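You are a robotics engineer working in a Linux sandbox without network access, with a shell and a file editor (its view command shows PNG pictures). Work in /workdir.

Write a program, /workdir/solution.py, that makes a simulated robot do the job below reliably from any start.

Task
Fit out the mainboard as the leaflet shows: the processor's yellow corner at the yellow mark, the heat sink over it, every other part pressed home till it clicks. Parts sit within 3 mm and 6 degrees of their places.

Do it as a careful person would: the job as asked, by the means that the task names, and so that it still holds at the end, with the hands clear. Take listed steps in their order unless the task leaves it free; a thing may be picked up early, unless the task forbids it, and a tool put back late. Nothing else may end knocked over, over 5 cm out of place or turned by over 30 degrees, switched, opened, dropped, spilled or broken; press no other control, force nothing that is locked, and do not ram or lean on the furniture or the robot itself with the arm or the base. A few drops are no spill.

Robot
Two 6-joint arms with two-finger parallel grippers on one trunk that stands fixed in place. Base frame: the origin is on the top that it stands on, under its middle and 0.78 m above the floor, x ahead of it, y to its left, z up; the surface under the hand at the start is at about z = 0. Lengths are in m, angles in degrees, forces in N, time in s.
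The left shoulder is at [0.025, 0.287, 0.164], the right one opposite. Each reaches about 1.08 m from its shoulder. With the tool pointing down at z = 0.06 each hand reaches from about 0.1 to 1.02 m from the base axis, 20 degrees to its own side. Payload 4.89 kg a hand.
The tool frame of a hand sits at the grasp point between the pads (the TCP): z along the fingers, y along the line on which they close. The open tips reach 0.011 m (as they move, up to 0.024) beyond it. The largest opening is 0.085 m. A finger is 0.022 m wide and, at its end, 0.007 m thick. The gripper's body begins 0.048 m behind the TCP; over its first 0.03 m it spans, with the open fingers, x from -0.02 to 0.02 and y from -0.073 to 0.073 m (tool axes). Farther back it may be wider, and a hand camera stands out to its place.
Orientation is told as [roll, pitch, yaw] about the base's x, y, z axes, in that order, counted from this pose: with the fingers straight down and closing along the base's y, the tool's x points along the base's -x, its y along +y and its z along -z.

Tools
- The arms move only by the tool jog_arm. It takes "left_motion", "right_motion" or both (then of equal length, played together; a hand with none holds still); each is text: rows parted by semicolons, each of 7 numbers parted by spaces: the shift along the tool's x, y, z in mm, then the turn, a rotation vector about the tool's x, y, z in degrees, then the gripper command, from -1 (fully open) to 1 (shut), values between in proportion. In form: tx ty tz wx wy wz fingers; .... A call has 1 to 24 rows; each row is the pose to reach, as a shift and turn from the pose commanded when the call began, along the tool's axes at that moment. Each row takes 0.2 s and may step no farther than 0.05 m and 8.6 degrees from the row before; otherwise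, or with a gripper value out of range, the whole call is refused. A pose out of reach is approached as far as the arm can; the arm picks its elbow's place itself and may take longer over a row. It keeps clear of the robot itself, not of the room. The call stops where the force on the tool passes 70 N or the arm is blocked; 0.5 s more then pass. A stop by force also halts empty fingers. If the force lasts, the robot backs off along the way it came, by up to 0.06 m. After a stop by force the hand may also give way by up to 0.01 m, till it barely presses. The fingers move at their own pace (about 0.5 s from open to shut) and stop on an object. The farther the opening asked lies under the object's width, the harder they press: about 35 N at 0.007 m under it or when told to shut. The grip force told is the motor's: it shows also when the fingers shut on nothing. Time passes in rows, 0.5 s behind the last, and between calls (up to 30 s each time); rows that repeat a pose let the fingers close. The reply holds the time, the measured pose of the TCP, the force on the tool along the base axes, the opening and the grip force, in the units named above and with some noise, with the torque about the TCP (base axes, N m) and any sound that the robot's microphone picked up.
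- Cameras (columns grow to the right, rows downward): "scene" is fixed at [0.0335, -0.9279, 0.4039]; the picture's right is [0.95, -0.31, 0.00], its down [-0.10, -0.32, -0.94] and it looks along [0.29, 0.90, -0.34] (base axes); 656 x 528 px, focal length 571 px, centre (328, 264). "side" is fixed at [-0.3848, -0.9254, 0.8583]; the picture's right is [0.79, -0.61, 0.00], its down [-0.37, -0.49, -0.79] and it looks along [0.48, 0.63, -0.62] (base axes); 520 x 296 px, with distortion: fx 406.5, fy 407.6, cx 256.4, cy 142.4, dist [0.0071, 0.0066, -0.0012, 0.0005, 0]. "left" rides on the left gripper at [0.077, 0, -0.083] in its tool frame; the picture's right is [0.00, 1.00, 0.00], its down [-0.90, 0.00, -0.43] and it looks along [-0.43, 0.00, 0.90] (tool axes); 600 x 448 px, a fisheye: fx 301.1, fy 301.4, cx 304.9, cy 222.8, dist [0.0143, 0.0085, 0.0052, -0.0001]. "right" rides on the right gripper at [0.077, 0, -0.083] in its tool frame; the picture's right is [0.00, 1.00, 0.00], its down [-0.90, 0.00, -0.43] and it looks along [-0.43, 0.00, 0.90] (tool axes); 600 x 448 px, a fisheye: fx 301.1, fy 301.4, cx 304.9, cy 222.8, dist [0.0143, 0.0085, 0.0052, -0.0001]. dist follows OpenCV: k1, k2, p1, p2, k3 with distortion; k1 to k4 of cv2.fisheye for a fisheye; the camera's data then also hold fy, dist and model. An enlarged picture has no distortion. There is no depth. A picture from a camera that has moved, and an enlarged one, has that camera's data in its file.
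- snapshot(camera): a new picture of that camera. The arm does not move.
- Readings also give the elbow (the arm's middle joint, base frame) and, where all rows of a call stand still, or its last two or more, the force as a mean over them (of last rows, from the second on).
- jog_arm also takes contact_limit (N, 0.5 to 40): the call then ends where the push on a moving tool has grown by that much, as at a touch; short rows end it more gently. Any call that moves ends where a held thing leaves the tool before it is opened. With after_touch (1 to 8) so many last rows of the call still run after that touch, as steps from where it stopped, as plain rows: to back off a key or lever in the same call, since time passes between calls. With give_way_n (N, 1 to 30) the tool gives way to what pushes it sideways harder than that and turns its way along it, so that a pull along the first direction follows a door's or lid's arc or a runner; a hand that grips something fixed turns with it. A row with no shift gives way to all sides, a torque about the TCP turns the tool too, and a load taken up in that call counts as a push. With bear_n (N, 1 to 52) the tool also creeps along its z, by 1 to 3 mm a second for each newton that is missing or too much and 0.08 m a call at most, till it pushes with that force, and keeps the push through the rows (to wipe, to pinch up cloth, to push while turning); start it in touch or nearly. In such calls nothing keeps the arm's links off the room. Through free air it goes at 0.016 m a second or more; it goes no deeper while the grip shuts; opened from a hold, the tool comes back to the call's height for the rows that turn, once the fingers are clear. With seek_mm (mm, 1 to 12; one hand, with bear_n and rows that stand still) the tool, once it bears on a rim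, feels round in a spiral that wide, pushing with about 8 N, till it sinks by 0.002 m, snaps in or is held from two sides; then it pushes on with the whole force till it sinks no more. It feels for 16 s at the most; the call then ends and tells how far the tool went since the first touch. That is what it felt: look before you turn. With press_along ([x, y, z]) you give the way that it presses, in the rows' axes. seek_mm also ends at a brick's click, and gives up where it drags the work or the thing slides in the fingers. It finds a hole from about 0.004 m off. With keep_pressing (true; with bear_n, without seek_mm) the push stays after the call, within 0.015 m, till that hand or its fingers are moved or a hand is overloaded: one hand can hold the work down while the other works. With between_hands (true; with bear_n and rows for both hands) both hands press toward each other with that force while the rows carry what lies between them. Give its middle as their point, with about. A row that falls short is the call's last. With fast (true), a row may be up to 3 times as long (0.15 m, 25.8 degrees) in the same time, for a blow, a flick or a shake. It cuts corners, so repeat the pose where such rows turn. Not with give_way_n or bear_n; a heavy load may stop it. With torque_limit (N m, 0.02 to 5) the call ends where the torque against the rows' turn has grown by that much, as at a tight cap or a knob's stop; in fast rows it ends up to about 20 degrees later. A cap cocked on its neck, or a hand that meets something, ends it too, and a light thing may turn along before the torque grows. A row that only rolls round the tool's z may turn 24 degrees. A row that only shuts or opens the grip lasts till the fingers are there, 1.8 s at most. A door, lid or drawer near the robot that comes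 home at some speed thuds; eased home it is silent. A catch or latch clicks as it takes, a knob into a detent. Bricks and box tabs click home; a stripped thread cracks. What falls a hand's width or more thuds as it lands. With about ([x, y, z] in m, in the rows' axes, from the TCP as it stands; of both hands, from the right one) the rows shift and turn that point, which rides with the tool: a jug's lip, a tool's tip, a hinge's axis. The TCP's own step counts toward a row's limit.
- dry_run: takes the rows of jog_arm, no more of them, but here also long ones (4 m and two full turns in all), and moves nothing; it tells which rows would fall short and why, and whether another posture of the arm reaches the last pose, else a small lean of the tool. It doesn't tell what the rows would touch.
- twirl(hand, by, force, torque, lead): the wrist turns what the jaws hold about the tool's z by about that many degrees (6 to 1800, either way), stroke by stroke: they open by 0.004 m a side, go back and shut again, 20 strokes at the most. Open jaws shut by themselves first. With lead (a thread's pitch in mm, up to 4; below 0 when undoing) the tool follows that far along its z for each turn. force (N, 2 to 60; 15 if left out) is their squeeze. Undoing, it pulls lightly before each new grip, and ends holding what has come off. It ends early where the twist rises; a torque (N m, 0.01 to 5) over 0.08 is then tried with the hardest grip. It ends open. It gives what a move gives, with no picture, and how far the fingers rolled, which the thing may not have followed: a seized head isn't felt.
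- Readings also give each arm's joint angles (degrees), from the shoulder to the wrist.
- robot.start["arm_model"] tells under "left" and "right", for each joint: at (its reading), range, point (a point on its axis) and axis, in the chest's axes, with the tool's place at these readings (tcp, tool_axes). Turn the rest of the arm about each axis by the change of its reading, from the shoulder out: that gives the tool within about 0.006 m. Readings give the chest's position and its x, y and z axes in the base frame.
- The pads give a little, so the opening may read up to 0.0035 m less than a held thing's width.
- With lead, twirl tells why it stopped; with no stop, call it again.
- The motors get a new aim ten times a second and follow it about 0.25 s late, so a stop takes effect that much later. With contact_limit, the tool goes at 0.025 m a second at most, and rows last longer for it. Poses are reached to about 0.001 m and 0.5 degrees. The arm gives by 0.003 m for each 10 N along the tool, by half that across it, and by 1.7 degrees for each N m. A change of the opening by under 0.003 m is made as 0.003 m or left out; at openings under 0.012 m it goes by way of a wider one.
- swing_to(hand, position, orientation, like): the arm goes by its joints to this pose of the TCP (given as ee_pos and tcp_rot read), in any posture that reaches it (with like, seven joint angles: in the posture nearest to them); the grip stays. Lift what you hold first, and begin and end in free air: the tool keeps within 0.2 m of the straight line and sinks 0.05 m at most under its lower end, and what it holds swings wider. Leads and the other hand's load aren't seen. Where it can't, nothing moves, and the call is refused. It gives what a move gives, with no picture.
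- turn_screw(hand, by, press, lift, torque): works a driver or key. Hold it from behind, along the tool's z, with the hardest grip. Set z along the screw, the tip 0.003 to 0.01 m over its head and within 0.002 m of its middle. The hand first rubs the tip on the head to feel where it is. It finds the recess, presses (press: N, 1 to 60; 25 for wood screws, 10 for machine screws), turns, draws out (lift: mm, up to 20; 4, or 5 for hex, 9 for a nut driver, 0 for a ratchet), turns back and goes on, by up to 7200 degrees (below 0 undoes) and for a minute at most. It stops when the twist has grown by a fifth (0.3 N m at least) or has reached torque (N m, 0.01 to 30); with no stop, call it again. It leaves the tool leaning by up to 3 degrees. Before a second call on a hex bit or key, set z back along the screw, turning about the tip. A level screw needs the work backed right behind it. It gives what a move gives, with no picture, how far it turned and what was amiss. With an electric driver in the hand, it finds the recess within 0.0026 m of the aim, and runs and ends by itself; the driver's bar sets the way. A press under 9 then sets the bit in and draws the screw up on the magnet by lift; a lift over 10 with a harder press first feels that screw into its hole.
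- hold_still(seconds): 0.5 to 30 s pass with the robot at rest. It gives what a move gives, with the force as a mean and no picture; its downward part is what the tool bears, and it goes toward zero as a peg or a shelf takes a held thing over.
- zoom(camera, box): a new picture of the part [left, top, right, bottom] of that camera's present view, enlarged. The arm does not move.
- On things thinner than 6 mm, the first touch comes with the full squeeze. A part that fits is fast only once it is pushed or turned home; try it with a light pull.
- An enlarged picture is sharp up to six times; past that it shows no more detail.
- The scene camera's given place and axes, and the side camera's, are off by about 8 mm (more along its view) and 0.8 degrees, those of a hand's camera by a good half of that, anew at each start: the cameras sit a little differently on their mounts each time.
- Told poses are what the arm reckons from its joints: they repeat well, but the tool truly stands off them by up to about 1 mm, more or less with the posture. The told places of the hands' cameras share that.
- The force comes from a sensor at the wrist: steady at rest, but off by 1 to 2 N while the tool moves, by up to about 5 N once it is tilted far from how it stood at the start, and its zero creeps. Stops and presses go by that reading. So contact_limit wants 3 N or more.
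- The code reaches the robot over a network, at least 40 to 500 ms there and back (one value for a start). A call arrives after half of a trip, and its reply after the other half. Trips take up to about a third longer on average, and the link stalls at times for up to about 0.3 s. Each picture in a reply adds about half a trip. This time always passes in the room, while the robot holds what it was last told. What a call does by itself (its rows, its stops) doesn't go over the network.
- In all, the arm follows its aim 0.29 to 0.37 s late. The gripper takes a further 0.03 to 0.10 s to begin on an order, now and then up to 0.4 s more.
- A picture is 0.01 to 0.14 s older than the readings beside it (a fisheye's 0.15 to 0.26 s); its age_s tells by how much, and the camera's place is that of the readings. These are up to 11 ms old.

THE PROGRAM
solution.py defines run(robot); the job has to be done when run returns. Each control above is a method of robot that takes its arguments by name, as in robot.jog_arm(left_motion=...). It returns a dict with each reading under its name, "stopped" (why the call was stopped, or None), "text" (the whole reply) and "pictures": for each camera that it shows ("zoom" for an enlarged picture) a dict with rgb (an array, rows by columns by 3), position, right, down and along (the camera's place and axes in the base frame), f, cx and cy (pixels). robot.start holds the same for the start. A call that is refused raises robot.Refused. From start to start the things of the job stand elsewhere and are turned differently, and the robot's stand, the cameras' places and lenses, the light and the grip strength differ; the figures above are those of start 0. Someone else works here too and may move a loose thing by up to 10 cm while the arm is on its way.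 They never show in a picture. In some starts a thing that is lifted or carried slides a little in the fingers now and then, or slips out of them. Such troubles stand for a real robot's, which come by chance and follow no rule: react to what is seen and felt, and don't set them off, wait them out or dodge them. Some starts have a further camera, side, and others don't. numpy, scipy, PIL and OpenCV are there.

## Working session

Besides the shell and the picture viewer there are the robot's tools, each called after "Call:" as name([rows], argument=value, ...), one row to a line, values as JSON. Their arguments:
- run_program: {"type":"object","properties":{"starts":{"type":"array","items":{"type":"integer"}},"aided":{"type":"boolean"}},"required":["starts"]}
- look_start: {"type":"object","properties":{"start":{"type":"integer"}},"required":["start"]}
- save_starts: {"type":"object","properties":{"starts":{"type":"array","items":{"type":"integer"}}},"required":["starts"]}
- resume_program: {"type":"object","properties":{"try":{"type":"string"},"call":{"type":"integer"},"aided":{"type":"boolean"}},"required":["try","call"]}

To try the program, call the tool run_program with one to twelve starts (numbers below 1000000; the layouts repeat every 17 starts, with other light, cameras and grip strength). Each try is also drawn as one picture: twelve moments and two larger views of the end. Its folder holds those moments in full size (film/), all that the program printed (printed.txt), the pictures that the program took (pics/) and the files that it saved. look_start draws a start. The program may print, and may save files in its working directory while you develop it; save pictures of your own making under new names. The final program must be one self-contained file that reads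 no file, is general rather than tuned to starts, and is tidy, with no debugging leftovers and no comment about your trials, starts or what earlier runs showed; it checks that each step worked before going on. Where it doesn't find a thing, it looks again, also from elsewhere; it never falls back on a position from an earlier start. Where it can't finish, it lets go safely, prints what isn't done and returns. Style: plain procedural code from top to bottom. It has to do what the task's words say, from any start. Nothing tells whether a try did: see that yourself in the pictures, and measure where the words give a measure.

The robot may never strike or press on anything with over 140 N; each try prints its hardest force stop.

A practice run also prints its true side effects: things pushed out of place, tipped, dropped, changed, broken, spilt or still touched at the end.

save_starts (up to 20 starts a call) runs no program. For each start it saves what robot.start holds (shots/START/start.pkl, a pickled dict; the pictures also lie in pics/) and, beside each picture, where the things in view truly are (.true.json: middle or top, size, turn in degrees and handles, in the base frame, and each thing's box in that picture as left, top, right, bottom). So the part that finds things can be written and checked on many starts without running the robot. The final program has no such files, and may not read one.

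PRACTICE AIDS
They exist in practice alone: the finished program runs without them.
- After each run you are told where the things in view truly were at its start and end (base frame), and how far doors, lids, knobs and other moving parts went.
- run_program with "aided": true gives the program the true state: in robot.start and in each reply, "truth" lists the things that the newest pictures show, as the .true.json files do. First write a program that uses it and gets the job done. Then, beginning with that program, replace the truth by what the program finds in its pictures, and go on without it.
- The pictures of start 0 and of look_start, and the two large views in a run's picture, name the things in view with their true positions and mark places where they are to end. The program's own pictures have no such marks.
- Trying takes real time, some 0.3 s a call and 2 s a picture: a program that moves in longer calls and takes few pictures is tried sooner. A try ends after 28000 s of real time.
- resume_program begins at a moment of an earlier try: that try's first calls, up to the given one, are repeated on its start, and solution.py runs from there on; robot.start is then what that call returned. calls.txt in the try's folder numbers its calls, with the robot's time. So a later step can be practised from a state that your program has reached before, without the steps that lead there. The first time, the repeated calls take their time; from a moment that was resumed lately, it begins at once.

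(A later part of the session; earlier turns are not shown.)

```bash
cd /workdir && cat src/g_plan.py src/i_handle.py
```

```text
# ---------------------------------------------------------------- how each part is taken and where it goes

SPINS = [turn(EZ, degrees) for degrees in range(0, 360, 15)]
ALL_ROUND = range(-180, 180, 15)


def pinches(centre, closing, width, face, tilts, depths, offsets=(0,), up=EZ, drawback=0.0):
    """Ways to take a part by two opposite faces, each with a cost that falls as more of the face is under the pads.

    face gives their half sizes, across and up. The tool is tilted about the line on which it closes;
    its tips go past the centre by a depth, and it stands beside it by an offset.
    """
    axes = frame(np.array(centre, float), np.cross(closing, up), up)
    grid = np.linspace(-0.95, 0.95, 20)
    points = np.array([[u * face[0], 0, v * face[1]] for u in grid for v in grid])
    found = []
    for tilt in tilts:
        way = turn(EY, tilt) @ DOWN
        across, ahead = points @ way[:3, 0], points @ way[:3, 2]
        for depth in depths:
            for offset in offsets:
                inset = np.minimum(11 - np.abs(across - offset), depth - ahead)
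                area = 4 * face[0] * face[1] * np.clip(inset / 1.5, 0, 1).mean()
                cost = drawback + 15 / np.sqrt(area + 1e-3) + 0.04 * abs(offset)
                found += [dict(pose=axes @ way @ shift(offset, 0, depth - tip_ahead(width)) @ side, width=width, cost=cost,
                               way=(int(np.argmax(closing)), tilt, n)) for n, side in enumerate(HALVES)
                          if area > min(14, 2 * face[0] * face[1])]
    return found


def card_pinches(name):
    front, top = KINDS[name]["front"], KINDS[name]["top"]
    return (pinches((0, 0, top - 6), EX, 1.6, (30, 6), (0,), (0, 2), (0,))
            + pinches((-6.2, front + 1, top + 6), EY, 2, (8.8, 6), range(-180, 180, 10), range(0, 8), range(-9, 10), drawback=3)
            + pinches((0, 0, top / 2), EZ, top, (10, 0.8), (0, 180), (1.5, 2.5, 5, 8), up=EX, drawback=3))


STEPS = (0, -3, 3, -5, 5, -7, 7, -9, 9)
# turns: how the part may be turned and still be the same. entry: how far over its seat it begins to meet it.
# clicks: whether it has to be pressed home. stands: where it can be stood up, if not on the bench.
HANDLING = {
    "processor": dict(turns=[np.eye(4)], entry=3, clicks=False,
                      stands=("tray", [shift(z=14.8) @ quarter for quarter in QUARTERS]),
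                      grasps=pinches((0, 0, 2.2), EX, 37.5, (15, 2.2), (0,), (1.9, 1.2))
                      + pinches((0, 0, 2.2), EX, 37.5, (15, 2.2), ALL_ROUND, (-4, -2, 0, 1.2, 3), STEPS, drawback=1)),
    "regulator heat sink": dict(turns=HALVES, entry=4, clicks=True,
                                grasps=pinches((0, 0, 13), EX, 14, (20, 11), (0, -15, 15), (3, 0, -3))
                                + pinches((0, 0, 12), EX, 14, (20, 11), range(30, 331, 15), (-10, -5, 0), drawback=0.5)
                                + pinches((0, 0, 12), EY, 42, (7, 12), ALL_ROUND, (-3, 0, 3, 5), STEPS, drawback=0.3)),
    "chipset heat sink": dict(turns=HALVES, entry=4, clicks=True,
                              grasps=[grasp for closing in (EY, EX) for grasp in
                                      pinches((0, 0, 9), closing, 34, (17, 9), ALL_ROUND, (-2, 1, 4), (0, -5, 5))]),
    "beeper": dict(turns=SPINS, entry=5.5, clicks=True,
                   stands=("tray", [shift(*TRAY_WELLS[4][:2], 14.6)]),
                   grasps=pinches((0, 0, 6), EY, 14, (2.5, 6), ALL_ROUND, (2, 3, 4, 5), STEPS)
                   + pinches((0, 0, 3.25), EZ, 17.5, (4, 4), (0, -15, 15), (4,), up=EX, drawback=2)),
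    "coin cell": dict(turns=SPINS, entry=3.5, clicks=True, short=5.5, stands=("tray", [shift(0, -58, 14.8)]),
                      grasps=pinches((0, 0, 1.6), EY, 20, (8, 1.6), (0,), (2.2,))
                      + pinches((0, 0, 1.6), EY, 20, (8, 1.6), (0,), (1.0, 0.6), drawback=0.5)
                      + pinches((0, 0, 1.6), EY, 20, (3, 1.6), ALL_ROUND, (1, 2, 3, 4), STEPS, drawback=1)),
    "memory stick": dict(turns=[np.eye(4)], entry=7, clicks=True,
                         stands=("rack", [shift(*row[:2], 8.2) @ half for row in RACK_WELLS for half in HALVES]),
                         grasps=pinches((0, 0, 24), EY, 5.2, (30, 11.6), (0, -15, 15), (2, -2))),
    "round heat sink": dict(turns=HALVES, entry=12.5, clicks=False,
                            grasps=[grasp for closing in (EX, EY) for grasp in
                                    pinches((0, 0, 28.5), closing, 55.8, (14, 1.5), (0,), (6,))]),
    "push pin": dict(turns=SPINS, entry=8.5, clicks=True,
                     stands=("tray", [shift(*row[:2], 17.2) for row in TRAY_WELLS[:4]]),
                     grasps=pinches((0, 0, 17), EY, 14, (2.5, 7), ALL_ROUND, (2, 3, 4, 5, 6.5), STEPS)
                     + pinches((0, 0, 7.75), EZ, 32.5, (4, 4), (0, -15, 15), (4,), up=EX, drawback=2)),
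    "fan": dict(turns=QUARTERS, entry=5, clicks=True,
                grasps=pinches((0, 0, 7.5), EY, 50, (20, 7.5), ALL_ROUND, (-1, 2, 4), (0, -5, 5))),
    "blue card": dict(turns=[np.eye(4)], entry=9, clicks=True, grasps=card_pinches("blue card"),
                      stands=("holder", [shift(*HOLDER_WELLS[0][:2], 8.2) @ half for half in HALVES])),
    "yellow card": dict(turns=[np.eye(4)], entry=9, clicks=True, grasps=card_pinches("yellow card"),
                        stands=("holder", [shift(*HOLDER_WELLS[1][:2], 8.2) @ half for half in HALVES])),
}

# The leaflet's steps in their order: the part, what it goes on, and its place there.
JOB = ([("processor", "board", shift(0, 0, 17))]
       + [("regulator heat sink", "board", shift(65, y, 14)) for y in (26, -26)]
       + [("chipset heat sink", "board", shift(-115, -80, 14)), ("beeper", "board", shift(-91, -46, 19)),
          ("coin cell", "board", shift(-129, -26, 17))]
       + [("memory stick", "board", shift(-5, y, 14.3)) for y in MEMORY_ROWS]
       + [("round heat sink", "board", shift(0, 0, 21.4))]
       + [("push pin", "round heat sink", shift(x, y, 3)) for x, y in ((40, 40), (-40, -40), (40, -40), (-40, 40))]
       + [("fan", "round heat sink", shift(0, 0, 30)),
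          ("blue card", "board", shift(-95, 47, 13)), ("yellow card", "board", shift(-135, 72, 13))])


# ---------------------------------------------------------------- planning a move


def lean_costs(poses, grasp, limit, low_camera):
    """For each pose of a part, what it costs that the tool leans, and that its camera is on the low side."""
    lean = np.degrees(np.arccos(np.clip(-poses[:, 2, :3] @ grasp["pose"][:3, 2], -1, 1)))
    dip = np.maximum(0, -poses[:, 2, :3] @ grasp["pose"][:3, 0])
    return np.where(lean <= limit, 1.5 * (lean / limit) ** 2 + low_camera * dip, np.inf)


def cheapest_reach(hand, grasp, poses, costs, around, wrist, known):
    """Of these poses of a part, the one at which the hand holds it with most ease: its cost, number and wrist angle."""
    best = (np.inf, None, None)
    fingers = finger_solids(grasp["width"], grasp["width"] + 4)
    for n in np.argsort(costs):
        if costs[n] >= best[0]:
            break
        tool, key = poses[n] @ grasp["pose"], (hand, n, grasp["way"])
        if key not in known:
            passed = (tool, tool @ shift(z=-45), shift(z=25) @ tool)
            known[key] = min(arm_room(hand, pose, around) for pose in passed), joints_for(hand, tool)
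        room, q = known[key]
        if room >= 0:
            cost = costs[n] + 0.05 * max(0, 15 - room) + abs(q[5] - wrist) / 500
            room = gap(carried(tool, fingers), around, 4) if cost < best[0] else 0
            if room > 0.5 and cost + 0.12 * (4 - room) ** 2 < best[0]:
                best = cost + 0.12 * (4 - room) ** 2, n, q[5]
    return best


def plan_move(name, targets, lean_limit, shunned=(), drawbacks=0.0):
    """The best hand and grasp to bring a part to one of these poses, or None.

    Gives the hand, the grasp, how the part's frame is turned for it, and the target's number.
    """
    if len(targets) == 0:
        return None
    handling, own = HANDLING[things[name]["kind"]], KINDS[things[name]["kind"]]["solids"]
    starts = things[name]["pose"] @ np.array(handling["turns"])
    targets = shift(z=handling.get("short", 0.7)) @ np.array(targets)
    around = {hand: all_round(hand, [name]) for hand in HANDS}
    ways, leans = {grasp["way"]: grasp for grasp in handling["grasps"]}, {}
    for way, grasp in ways.items():
        at_start, at_end = lean_costs(starts, grasp, 62, 0.2), lean_costs(targets, grasp, lean_limit, 1.5) + drawbacks
        leans[way] = at_start.min() + at_end.min(), at_start, at_end
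    options = [(grasp["cost"] + 0.8 * (hand != now["hand"]) + 2.0 * failures, hand, grasp)
               for grasp in handling["grasps"] for hand in HANDS
               if (failures := shunned.count((hand, grasp["way"])) + shunned.count((hand, None))) < 2]
    best, known_starts, known_ends = (np.inf, None), {}, {}
    for cost, hand, grasp in sorted(options, key=lambda option: option[0] + leans[option[2]["way"]][0]):
        least, at_start, at_end = leans[grasp["way"]]
        if cost + least >= best[0]:
            break
        if "fits" not in grasp:
            grasp["fits"] = gap(carried(grasp["pose"], finger_solids(grasp["width"] + 2, grasp["width"] + 6)), own, 1) > 0.9
        if not grasp["fits"]:
            continue
        first, start, wrist = cheapest_reach(hand, grasp, starts, at_start, around[hand], joints_of(hand)[5], known_starts)
        if cost + first + at_end.min() < best[0]:
            second, end, _ = cheapest_reach(hand, grasp, targets, at_end, around[hand], wrist, known_ends)
            if cost + first + second < best[0]:
                best = cost + first + second, (hand, grasp, handling["turns"][start], end)
    return best[1]


def free_spots(name, count=5):
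    """Places on the bench with room round them, near the part and the board."""
    radius = KINDS[things[name]["kind"]]["radius"]
    around = standing_about([name])[1:]
    spots = [np.array([x, y, 0.0]) for x in range(160, 661, 25) for y in range(-480, 481, 25)]
    spots.sort(key=lambda spot: np.linalg.norm(spot - middle_of(name)) + 1.2 * np.linalg.norm(spot - middle_of("board")))
    chosen = []
    for spot in spots:
        if len(chosen) < count and all(np.linalg.norm(spot - other) > 70 for other in chosen):
            if gap(rod(spot, spot + 60 * EZ, radius)[None], around) > 24:
                chosen.append(spot)
    return chosen


def resting_poses(name, attitudes):
    """The part's poses when it is laid on the bench at a free spot, turned in one of these ways."""
    form = KINDS[things[name]["kind"]]
    poses = []
    for spot in free_spots(name):
        for attitude in attitudes:
            centred = attitude @ shift(*-form["middle"])
            lowest = apply(centred, form["shape"]["corners"])[:, 2].min()
            poses += [shift(*spot[:2], -lowest) @ turn(EZ, yaw) @ centred for yaw in range(0, 360, 45)]
    return poses


def placed_on(fixture, places):
    """The poses of these places on a fixture, or on the bench."""
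    return (things[fixture]["pose"] if fixture else np.eye(4)) @ np.array(places).reshape(-1, 4, 4)


def free_stands(name):
    """Where the part can be stood upright: on what, and its poses there."""
    handling, own = HANDLING[things[name]["kind"]], KINDS[things[name]["kind"]]["solids"]
    if "stands" not in handling:
        return None, resting_poses(name, [np.eye(4)])
    fixture, places = handling["stands"]
    around = standing_about([name, fixture])
    return fixture, [place @ spin for place in places for spin in handling["turns"]
                     if gap(carried(things[fixture]["pose"] @ place, own), around) > 2]


# ---------------------------------------------------------------- handling one part

clicked = set()  # the names of the parts that have been heard to click home


def widest_opening(tool, width, around, spares=(14, 10, 7, 4.5)):
    """How far the fingers can open round a part without coming nearer to other things than need be."""
    rooms = [gap(carried(tool, finger_solids(width, min(WIDEST, width + spare))), around, 2.5) for spare in spares]
    return min(WIDEST, width + next(spare for spare, room in zip(spares, rooms) if room > rooms[-1] - 0.1))


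def back_off(hand, distance=45.0):
    """Draws the tool back. After a press, part of the way only takes the load off the arm, so it is gone again."""
    goal = aim_of(hand) @ shift(z=-distance)
    return slide(hand, goal, 15) and slide(hand, goal, 15)


def rise(hand, height, **options):
    return slide(hand, shift(z=height) @ aim_of(hand), 8, **options)


def close_up(hand, name):
    return zoom(hand, ball(middle_of(name), 1.15 * KINDS[things[name]["kind"]]["radius"] + 4))


def take(name, hand, grasp):
    """Picks a part up. Gives what went wrong, or None."""
    tool = things[name]["pose"] @ grasp["pose"]
    opening_asked[hand] = widest_opening(tool, grasp["width"], standing_about([name]))
    trouble = travel(hand, tool @ shift(z=-45))
    if trouble:
        return trouble
    view = close_up(hand, name)
    pose, score = fit_thing(name, [view], (0.7, 0.7, 0.4, 0.5, 0.5, 1), shift(*middle_of(name)), round_about(things[name]["pose"]))
    DEBUG("pre", name, view, pose, score)
    if score < 0.22 or filled(NAMES[name], pose, [outline_view(view, name)]) < 0.55 - 0.5 * max(0.0, score - 0.4):
        return "not where it was"
    things[name]["pose"] = pose
    tool = pose @ grasp["pose"]
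    if slide(hand, tool, 15, contact_limit=7):
        if to_step(inverse(tool) @ tool_of(hand))[2] < -2.5:
            DEBUG("blocked", hand)
            back_off(hand)
            return "something in the way"
        rise(hand, 0.7)
    DEBUG("down", hand)
    set_fingers(hand, 0)
    DEBUG("shut", hand)
    if not -3 < opening_of(hand) - grasp["width"] < 2 or opening_of(hand) < 0.6:
        set_fingers(hand, widest_opening(tool, max(grasp["width"], opening_of(hand)), standing_about([name])))
        back_off(hand)
        return "missed"
    off = to_step(inverse(tool_of(hand)) @ tool)
    held[hand] = name, from_step(off * [1, 0, 1, 0, 1, 0]) @ inverse(grasp["pose"])
    now["grip"] = opening_of(hand)
    handled.add(name)
    trouble = rise(hand, 25, contact_limit=8)
    DEBUG("lifted", hand)
    if trouble and still_holds(hand) and (tool_of(hand) - tool)[2, 3] < 6:
        jog(hand, [tool])
        let_go(hand)
        return "sits fast"
    return trouble


def still_holds(hand):
    """Tells whether the part is in the fingers. If it has slipped out, it is taken to lie below them."""
    if held[hand] and opening_of(hand) < max(0.5 * now["grip"], now["grip"] - 8):
        name = held[hand][0]
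        things[name]["pose"], held[hand] = tool_of(hand) @ held[hand][1], None
        things[name]["pose"][2, 3] -= middle_of(name)[2] - 12
        DEBUG("lost", hand)
    return held[hand] is not None


def see_in_hand(hand):
    """Brings what is known of the held part's place in the fingers up to date."""
    name, tool = held[hand][0], tool_of(hand)
    pads = tool @ shift(z=15)
    before = things[name]["pose"] = tool @ held[hand][1]
    view = close_up(hand, name)
    starts = [shift(z=-down) @ pads @ shift(aside) @ turn(EY, swing) @ inverse(pads) @ before
              for down, aside in ((0, 0), (3, 0), (6, 0), (0, 2.5), (0, -2.5)) for swing in (0, 7, -7, 16, -16)[:3 if aside else 5]]
    pose, score = fit_thing(name, [view], (0.5, 0.15, 0.7, 0.5, 2, 0.5), pads, starts[1:])
    DEBUG("hand", name, view, pose, score)
    things[name]["pose"] = pose
    held[hand] = name, inverse(tool) @ pose


def see_fixture(hand, fixture, spot):
    """Brings the fixture's pose up to date, as the hand sees it from where it is. Tells whether it is there."""
    view = zoom(hand, ball(spot, 75))
    pose, score = fit_thing(fixture, [view], (0.7, 0.7, 0.4, 0.1, 0.1, 0.2), shift(*spot), reaches=(1.5, 1.0, 0.7, 0.5))
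    DEBUG("seat", fixture, view, pose, score)
    things[fixture].update(dict(pose=pose) if score > 0.25 else dict(doubtful=True))
    return score > 0.25


def press(hand, force, **options):
    """Pushes straight down. The arm would spring outward under the load, so the tool is drawn in meanwhile."""
    inward = unit((apply(MIRROR[hand], SHOULDER) - aim_of(hand)[:3, 3]) * [1, 1, 0]) * (0 if options else 0.05 * force)
    jog(hand, [shift(*share * inward) @ aim_of(hand) for share in (0.2, 0.6, 1, 1, 1)], bear_n=force,
        press_along=[float(n) for n in -tool_of(hand)[2, :3]], **options)
    DEBUG("press", hand)


def press_home(hand, travel_left):
    """Presses harder each time, till it clicks or the tool has sunk farther than the part can. Tells whether it clicked."""
    clicks, start = now["clicks"], aim_of(hand)
    for force in (33, 42, 50):
        press(hand, force)
        if now["clicks"] > clicks or (start - tool_of(hand))[2, 3] > travel_left + 1.5:
            break
        jog(hand, [shift(*(start - aim_of(hand))[:2, 3]) @ aim_of(hand)])
    return now["clicks"] > clicks


def let_go(hand):
    name, tool = held[hand][0], tool_of(hand)
    things[name]["pose"] = tool @ held[hand][1]
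    held[hand] = None
    set_fingers(hand, widest_opening(tool, opening_of(hand), standing_about([name]), (10, 7, 4.5)))
    DEBUG("open", hand)
    back_off(hand)


def put(hand, fixture, place, home=False):
    """Sets the held part down at its place on a fixture or on the bench; with home, presses it till it clicks.

    Gives what went wrong, or None.
    """
    name = held[hand][0]
    handling = HANDLING[things[name]["kind"]]
    entry, seat = handling["entry"], things[fixture]["pose"] @ place if fixture else place
    trouble = travel(hand, shift(z=entry + 12) @ seat @ inverse(held[hand][1]))
    if not still_holds(hand) or trouble:
        return trouble or "slipped out"
    see_in_hand(hand)
    if fixture:
        if not see_fixture(hand, fixture, seat[:3, 3]):
            return "its place isn't where it was"
        seat = things[fixture]["pose"] @ place
    tool, clicks = seat @ inverse(held[hand][1]), now["clicks"]
    lowest = shift(z=handling.get("short", 0.7)) @ tool
    if gap(carried(lowest, finger_solids(now["grip"], now["grip"])), standing_about()) < -1.5:
        return "has slid in the fingers"
    trouble = slide(hand, shift(z=entry + 4) @ tool, 6, contact_limit=7)
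    if trouble:
        rise(hand, 10)
        return trouble
    slide(hand, shift(z=-2.5) @ tool, 3, contact_limit=5)
    if not still_holds(hand):
        return "slipped out"
    DEBUG("touch", hand, seat)
    if fixture and (tool_of(hand) - tool)[2, 3] > handling.get("short", 1.0):
        press(hand, 9)
        DEBUG("light", hand, seat)
        if (tool_of(hand) - tool)[2, 3] > max(entry - 1, handling.get("short", 1.0)):
            press(hand, 10, seek_mm=3)
            DEBUG("sought", hand, seat)
    proud = (tool_of(hand) - tool)[2, 3]
    if proud > (max(entry - 1, handling.get("short", 1.0)) if fixture else 5) and now["clicks"] == clicks:
        rise(hand, 15)
        return "doesn't go in"
    if home and now["clicks"] == clicks and "short" not in handling:
        press_home(hand, proud)
        DEBUG("pressed", hand, seat)
    let_go(hand)
    if home and now["clicks"] > clicks:
        clicked.add(name)
    return None


def set_down(hand):
    """Puts the held part on a stand or on the bench, wherever that can be done as it is held."""
    name = held[hand][0]
    for fixture, places in (free_stands(name), (None, resting_poses(name, steady_attitudes(name)))):
        poses, drawbacks = placed_on(fixture, places), np.zeros(len(places))
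        for _ in range(3):
            if not still_holds(hand):
                return
            grasp = dict(pose=inverse(held[hand][1]), width=now["grip"], way=None)
            number = cheapest_reach(hand, grasp, shift(z=0.7) @ poses, lean_costs(poses, grasp, 72, 1.5) + drawbacks,
                                    all_round(hand), joints_of(hand)[5], {})[1]
            if number is not None:
                DEBUG("note", "setting down", fixture, poses[number][:3, 3])
                put(hand, fixture, places[number])
                drawbacks[number] = np.inf
    if still_holds(hand):
        slide(hand, shift(z=-tool_of(hand)[2, 3]) @ aim_of(hand), contact_limit=5)
        let_go(hand)


def carry(name, plan, fixture, places, home=False):
    """Moves a part as planned; if that fails, it is set down elsewhere. Gives what went wrong, or None."""
    hand, grasp, spin, number = plan
    things[name]["pose"] = things[name]["pose"] @ spin
    trouble = take(name, hand, grasp)
    for _ in range(2):
        if still_holds(hand):
            trouble = put(hand, fixture, places[number], home)
            if trouble: DEBUG("note", "put failed", trouble)
    if still_holds(hand):
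        set_down(hand)
    return trouble


def push_in(name):
    """Presses a part that lies in its seat home, with the shut finger tips. Tells whether it clicked."""
    form = KINDS[things[name]["kind"]]
    top = form.get("top", form["middle"][2] + form["size"][2] / 2 - 0.1)
    tips = dict(pose=shift(z=top) @ DOWN @ shift(z=-tip_ahead(0)), width=0, way=None)
    poses = shift(*things[name]["pose"][:3, 3]) @ np.array(SPINS)
    for hand in (now["hand"], OTHER[now["hand"]]):
        number = cheapest_reach(hand, tips, shift(z=1.5) @ poses, np.zeros(len(poses)), all_round(hand, [name]),
                                joints_of(hand)[5], {})[1]
        opening_asked[hand] = 0
        if number is not None and travel(hand, shift(z=12) @ poses[number] @ tips["pose"]) is None:
            clicks = now["clicks"]
            slide(hand, shift(z=-3) @ poses[number] @ tips["pose"], 5, contact_limit=5)
            DEBUG("tips", hand)
            if now["clicks"] == clicks:
                press_home(hand, HANDLING[things[name]["kind"]]["entry"])
            back_off(hand)
            return now["clicks"] > clicks
    return False
```

```bash
cd /workdir && cat src/j_job.py dbg.py mk.sh
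```

```text
# ---------------------------------------------------------------- keeping track of things

fitted = {}  # by a part's name: its step of the job


def nearer_hand(point):
    return now["hand"] if abs(point[1]) < 130 else "left" if point[1] > 0 else "right"


def find_all(views, names, least=0.45):
    """Looks for these things all over the bench; for those still missing once more, when the rest is known."""
    missing = list(names)
    for _ in range(2):
        missing = [name for name in missing if not find(name, NAMES[name], views, *bench_area(), least)]
    return missing


def look_over_bench():
    """Gets to know the cameras and the bench. Gives the names of the things that weren't found."""
    views = {hand: survey(hand) for hand in HANDS}
    for hand in HANDS:
        set_gains(hand, views[hand])
    both = views["right"] + views["left"]
    find_all(both, ["board", "leaflet"], 0.2)
    if "board" in things:
        centre = apply(things["board"]["pose"], [-40, 0, 12])
        for hand in HANDS[::-1]:
            if not calibrate(hand, centre, views[hand]):
                calibrate(hand, centre + [-15, 10, 0], views[hand])
    for view in both:
        view["pose"] = view["tool"] @ mount[view["hand"]]
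        DEBUG("save", "sur", view)
    things.clear()
    missing = find_all(both, NAMES)
    return missing and find_all(survey("right", 70) + survey("left", 70), missing)


def level_attitude(name):
    """How the part would lie on the bare bench: on the face that is lowest now."""
    faces = (UPRIGHT, UPSIDE_DOWN, ON_SIDE, inverse(ON_SIDE), ON_END, inverse(ON_END))
    return max(faces, key=lambda attitude: attitude[2, :3] @ things[name]["pose"][2, :3])


def settle(name):
    """Spins a round part's frame till its x points up. A part alone on the bench lies flat on it, unless it is a card."""
    if HANDLING.get(NAMES[name], {}).get("turns") is SPINS:
        things[name]["pose"] = things[name]["pose"] @ turn(EZ, heading(things[name]["pose"][2, :3]))
    pose, middle = things[name]["pose"], middle_of(name)
    corners, up = KINDS[NAMES[name]]["shape"]["corners"], pose[:3, :3] @ level_attitude(name)[2, :3]
    if (NAMES[name] in HANDLING and "card" not in name and up[2] > 0.95 and apply(pose, corners)[:, 2].min() < 3
            and gap(solids_of(name), on_bench([name]), 3) > 2):
        pose = shift(*middle) @ turn(np.cross(up, EZ), angle_between(up, EZ)) @ shift(*-middle) @ pose
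        things[name]["pose"] = shift(z=-apply(pose, corners)[:, 2].min()) @ pose


def look_closely(name):
    """Looks at a thing from two sides, where it is taken to be. Tells whether it is there, or close by."""
    centre, radius = middle_of(name), KINDS[NAMES[name]]["radius"]
    hand = nearer_hand(centre)
    views = look_round(hand, outline_of(name), name) or look_round(OTHER[hand], outline_of(name), name)
    found = bool(views) and find(name, NAMES[name], views, centre - 1.5 * radius - 25, centre + 1.5 * radius + 25)
    DEBUG("close", name, views)
    settle(name)
    return found and np.linalg.norm(middle_of(name) - centre) < 0.4 * radius + 10


def locate(name):
    """Makes sure of where a thing is. If it isn't there, looks round about, then all over the bench."""
    for attempt in range(4):
        if name in things and look_closely(name):
            return True
        DEBUG("note", "searching", name, attempt)
        if name in things and attempt < 2:
            centre = middle_of(name) * [1, 1, 0]
            patch = level_grid(centre - 90, centre + 91, 10, 45).reshape(-1, 3)
            if find(name, NAMES[name], look_round(nearer_hand(centre), patch, name, 3, 230), centre - 200, centre + 200):
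                continue
        things.pop(name, None)
        find_all(survey("right", 35 * attempt) + survey("left", 35 * attempt), [name])
    return False


def seat_offset(name, step):
    """How the part stands off its seat, in the seat's frame, where it is turned as near to it as it may be."""
    kind_name, fixture, place = step
    off = inverse(things[fixture]["pose"] @ place) @ things[name]["pose"]
    if HANDLING[kind_name]["turns"] is SPINS:
        return to_step(frame(off[:3, 3], EX, off[:3, 2]))
    return min((to_step(off @ other) for other in HANDLING[kind_name]["turns"]), key=lambda step: np.linalg.norm(step[3:]))


def in_seat(name, step):
    off = seat_offset(name, step)
    return np.hypot(*off[:2]) < 3 and off[2] < HANDLING[step[0]]["entry"] + 1 and np.linalg.norm(off[3:]) < 12


def lies_flush(name, step):
    off = seat_offset(name, step)
    return np.hypot(*off[:2]) < 2 and off[2] < 1.5 and np.linalg.norm(off[3:]) < 4


def see_seated(name, step):
    """Looks at a part that has been set on its seat. Tells whether it is in it."""
    views = look_round(now["hand"], outline_of(name), name)
    seat = things[name]["pose"] @ inverse(from_step(seat_offset(name, step)))
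    pose, score = fit_thing(name, views, (1, 1, 1.5, 2, 2, 2), shift(*middle_of(name)), [seat, shift(z=2.5) @ seat])
    DEBUG("seated", name, views, pose, score)
    things[name]["pose"] = pose
    DEBUG("note", "offset", seat_offset(name, step))
    return score > 0.3 and in_seat(name, step)


# ---------------------------------------------------------------- deciding what to do next


def loose_near(solids, within, but):
    """The names of the loose parts that come this near to some solids, the nearest first."""
    gaps = {name: gap(solids, solids_of(name), within) for name in things
            if NAMES[name] in HANDLING and name not in fitted and name not in but}
    return sorted((name for name in gaps if gaps[name] < within), key=gaps.get)


def on_the_way(name, fixture, seats, moves, shunned):
    """The first of so many moves that take the part to its seat: a plan, the fixture and the places on it."""
    if moves == 1:
        plan = plan_move(name, things[fixture]["pose"] @ seats, 22, shunned)
        return plan and (plan, fixture, seats)
    before = things[name]["pose"]
    stand, places = free_stands(name) if moves == 2 else (None, resting_poses(name, steady_attitudes(name)))
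    poses = placed_on(stand, places)
    drawbacks = 3.0 * (moves == 3) * (np.linalg.norm((poses - before)[:, :3, 3], axis=1) < 50)
    for _ in range(4 if moves == 2 else 24):
        plan = plan_move(name, poses, 72, shunned, drawbacks)
        if plan is None:
            break
        things[name]["pose"] = poses[plan[3]]
        onward = on_the_way(name, fixture, seats, moves - 1, ())
        things[name]["pose"] = before
        if onward:
            return plan, stand, places
        apart = np.abs(poses @ np.array(HANDLING[NAMES[name]]["turns"])[:, None] - poses[plan[3]])
        drawbacks += 2.0 * (apart[..., :3, :3].max(axis=(2, 3)).min(axis=0) < 0.1) + 1.0 * (apart[0, :, :3, 3].max(axis=1) < 30)
    return None


def clear_away(name, spared=()):
    """Moves a part out of the way: to its stand if that can be done, else to a free spot. Tells whether it did."""
    if not locate(name):
        return False
    for other in lying_on(name):
        if other not in spared:
            return clear_away(other, [*spared, name])
    stand, places = free_stands(name)
    plan = None
    if stand and level_attitude(name) is not UPRIGHT:
        plan = plan_move(name, placed_on(stand, places), 72)
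    if plan is None:
        stand, places = None, resting_poses(name, steady_attitudes(name))
        plan = plan_move(name, places, 72)
    DEBUG("plan", name, plan, stand, places)
    return plan is not None and carry(name, plan, stand, places) is None and locate(name)


def lying_on(name):
    return [other for other in loose_near(solids_of(name), 1.0, [name]) if middle_of(other)[2] > middle_of(name)[2] + 2]


def in_the_way(name, fixture, seats):
    """The loose parts that may be what keeps this one from being moved."""
    own = KINDS[NAMES[name]]["solids"]
    stand, places = HANDLING[NAMES[name]].get("stands", (None, []))
    at_stands = [carried(things[stand]["pose"] @ place, own) for place in places if level_attitude(name) is not UPRIGHT]
    return loose_near(np.vstack([solids_of(name), carried(things[fixture]["pose"] @ seats[0], own)] + at_stands), 30, [name])


def finish_seating(name, step):
    """Sees to it that a part that has been set on its seat is right home. Tells whether it is."""
    for pushes in range(3):
        if not (see_seated(name, step) or locate(name) and in_seat(name, step)):
            clicked.discard(name)
            return False
        if not HANDLING[step[0]]["clicks"]:
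            return lies_flush(name, step)
        if name in clicked or pushes == 2:
            return name in clicked
        if push_in(name):
            clicked.add(name)


def do_step(step):
    """Brings a part of this step's kind to its seat, by as many moves as it takes. Tells whether it is home."""
    kind_name, fixture, place = step
    seats = place @ np.array(HANDLING[kind_name]["turns"])
    spare = [name for name in NAMES if NAMES[name] == kind_name and name not in fitted]
    shunned = {name: [] for name in spare}
    for _ in range(14):
        name = min(spare, key=lambda name: (name not in things, len(shunned[name]) // 2,
                                            name in things and -things[name]["pose"][2, 2].round()))
        for other in [other for other in FIXTURES if other in things and things[other].pop("doubtful", False)]:
            locate(other)
        if not locate(name):
            spare.remove(name)
            if not spare:
                return False
            continue
        if any(clear_away(other, [name]) for other in lying_on(name)):
            continue
        move = next(filter(None, (on_the_way(name, fixture, seats, moves, shunned[name]) for moves in (1, 2, 3))), None)
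        if move is None and lies_flush(name, step):
            fitted[name] = step
            return True
        if move is None:
            DEBUG("note", "no move", name)
            shunned[name].append(None)
            if not any(clear_away(other) for other in in_the_way(name, fixture, seats)) and shunned[name].count(None) > 2:
                return False
            continue
        DEBUG("plan", name, *move)
        trouble = carry(name, *move, home=move[1] == fixture and HANDLING[kind_name]["clicks"])
        if trouble: DEBUG("note", "TROUBLE", name, trouble)
        if in_seat(name, step) if trouble == "sits fast" else not trouble and move[1] == fixture and finish_seating(name, step):
            fitted[name] = step
            return True
        failure = move[0][0], None if trouble in ("fell short", "no way there") else move[0][1]["way"]
        shunned[name] = shunned[name] + [failure] if trouble or move[1] == fixture else []
    return False


def run(robot):
    now.update(robot=robot, reply=robot.start, hand=None)
    missing = look_over_bench()
    DEBUG("note", "missing", missing)
    undone = list(JOB)
    while undone and "board" in things and do_step(undone[0]):
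        DEBUG("note", "DONE", undone[0][0])
        undone.pop(0)
    for hand in HANDS:
        opening_asked[hand] = WIDEST
        park(hand, ASIDE)
    print("Not done: " + ", ".join(step[0] for step in undone) if undone else "All parts are fitted.")

# ==== DEV ONLY
import pickle,time,re,os
np.set_printoptions(suppress=True,precision=2,linewidth=200)
def overlay(view,items,scale=1,gain=1.3):
    im=(255*(view['rgb'][:,:,::-1]/255.)**(1/gain)).astype('u1'); im=cv2.resize(im,None,fx=scale,fy=scale,interpolation=cv2.INTER_CUBIC)
    for it in items:
        shape,pose=it[:2]; col=it[2] if len(it)>2 else (255,0,255)
        for u in project(view,apply(pose,shape['points'][visible_edges(shape,pose,view)])):
            u=(u+.5)*scale-.5; cv2.circle(im,(int(u[0]*16),int(u[1]*16)),12,col,-1,cv2.LINE_AA,4)
    return im
def save(tag,v):
    d={k:x for k,x in v.items() if k not in('edges','tints','rgb')}; d['jpg']=cv2.imencode('.jpg',v['rgb'][:,:,::-1],[1,97])[1]
    d['things']={n:dict(t) for n,t in things.items()}; d['held']=dict(held); d['gains']=dict(gains)
    pickle.dump(d,open(tag+'.pkl','wb'))
def keep(tag,view,items=()):
    save(tag,view); cv2.imwrite(tag+'.jpg',overlay(view,items))
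def P(T): return to_step(T)
COUNT=[0]; PLAIN=('mount','fingers','note'); LASTFIND=[None]; SEEN=set()
def log(*a):
    with open('log.txt','a') as f: print(f"[{now['reply']['clock']:.0f}]",*[round(float(x),2) if isinstance(x,float) else x for x in a],file=f)
def short(n): return n.replace(' heat sink','').replace('memory ','').replace('push ','').replace(' ','')
TRUE={'memory stick':'red memory stick','fan':'processor fan','blue card':'video adapter','yellow card':'network adapter'}
def err(name,T):
    k=NAMES[name]; m=apply(T,KINDS[k]['middle']); tr=now['reply'].get('truth') or []
    if isinstance(tr,dict): tr=tr.get('things',[])
    c=sorted([t for t in tr if t['name']==TRUE.get(k,k)],key=lambda t:np.linalg.norm(np.array(t['centre'])*1000-m))
    return ('TRUE-', (np.array(c[0]['centre'])*1000-m).round(1),'tilt',c[0].get('tilt')) if c else ()
def DEBUG(tag,*a):
    r=now['reply']
    if tag=='save': COUNT[0]+=1; save(f'{COUNT[0]:03d}_{a[0]}',a[1])
    elif tag in PLAIN:
        log(tag,*a)
        if a and isinstance(a[0],str) and a[0] in('DONE','missing'):
            pickle.dump(dict(things=things,mount=mount,gains=gains,fitted=fitted,now={k:v for k,v in now.items() if k not in('robot','reply')},clock=r['clock'],cpu=time.process_time()),open(f'state{len(fitted):02d}.pk','wb'))
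    elif tag=='find':
        LASTFIND[0]=sorted([round(float(t[0]),2) for t in a[1]],reverse=True)[:3]
        if LASTFIND[0][0]<.55: log('find',a[0],LASTFIND[0])
    elif tag=='close':
        name,views=a; COUNT[0]+=1; f=f"{COUNT[0]:03d}_close_{short(name)}"; T=things[name]['pose']
        log(f,len(views),LASTFIND[0],'at',middle_of(name).round(1),'up',T[:3,2],'x',T[:3,0],*err(name,T))
        for k,v in enumerate(views): v['name']=name; keep(f+'ab'[k],v,[(KINDS[NAMES[name]]['shape'],T)])
    elif tag=='plan':
        name,plan,fx,places=a
        log('== PLAN',name,*((plan[0],plan[1]['way'],'cost %.2f'%plan[1]['cost'],'to',fx,P(places[plan[3]]).round(0)) if plan else ('NONE',)),'cpu %.0f'%time.process_time())
    elif len(a)==4:
        name,view,pose,score=a; COUNT[0]+=1; f=f"{COUNT[0]:03d}_{tag}_{short(name)}"
        log(f,'moved',P(shift(*-middle_of(name))@pose@inverse(things[name]['pose'])@shift(*middle_of(name))).round(1),'score %.2f'%score,*err(name,pose),*(('before',*err(name,things[name]['pose'])) if tag=='hand' and err(name,pose) else ()))
        for k,v in enumerate(view if isinstance(view,list) else [view]):
            v['name']=name; v['fitted']=pose; keep(f+'ab'[k],v,[(KINDS[things[name]['kind']]['shape'],pose)])
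    else:
        hand=a[0]; heard=[l for l in r['text'].split('\n') if l.startswith('heard')]; st=r.get('stopped') or ''
        st='touch' if 'changed by as much' in st else st[:160]
        log(tag,tool_of(hand)[:3,3].round(1),'F',np.array(r[hand+'_wrist_force']),'w %.1f'%opening_of(hand),*heard,st,P(inverse(a[1])@tool_of(hand)@held[hand][1]).round(1) if len(a)>1 and held[hand] else "")
        if tag in('sought','lost'): log('   TEXT:',' | '.join(l for l in r['text'].split('\n') if not re.match(r'(left_|right_|chest|clock)',l))[:400])
_ra=robot_agrees
def robot_agrees(hand,poses):
    ok=_ra(hand,poses)
    if not ok:
        key=(hand,tuple(poses[-1][:3,3].round(0)),round(now['reply']['clock']))
        if key not in SEEN:
            SEEN.add(key); some=[poses[n] for n in np.unique(np.linspace(0,len(poses)-1,24).round().astype(int))]
            log('disagrees',hand,aim_of(hand)[:3,3].round(0),'->',poses[-1][:3,3].round(0),len(poses),now['robot'].dry_run(**rows_text(hand,some))['text'][22:200])
    return ok
_jog=jog
def jog(hand,poses,opening=None,**o):
    st=_jog(hand,poses,opening,**o); t=now['reply']['text']
    if st and ('contact_limit' not in o and 'bear_n' not in o or 'changed by' not in st and 'bear_n' not in o) or ('heard' in t and 'snap' not in t): log('!! jog',hand,st,[l for l in t.split('\n') if l.startswith('heard')],tool_of(hand)[:3,3].round(0),[l[:200] for l in t.split('\n') if 'short' in l])
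    return st
#!/bin/bash
# mk.sh extra...  -> solution.py
cd /workdir; cat src/*.py "$@" > solution.py; python3 -m py_compile solution.py
```

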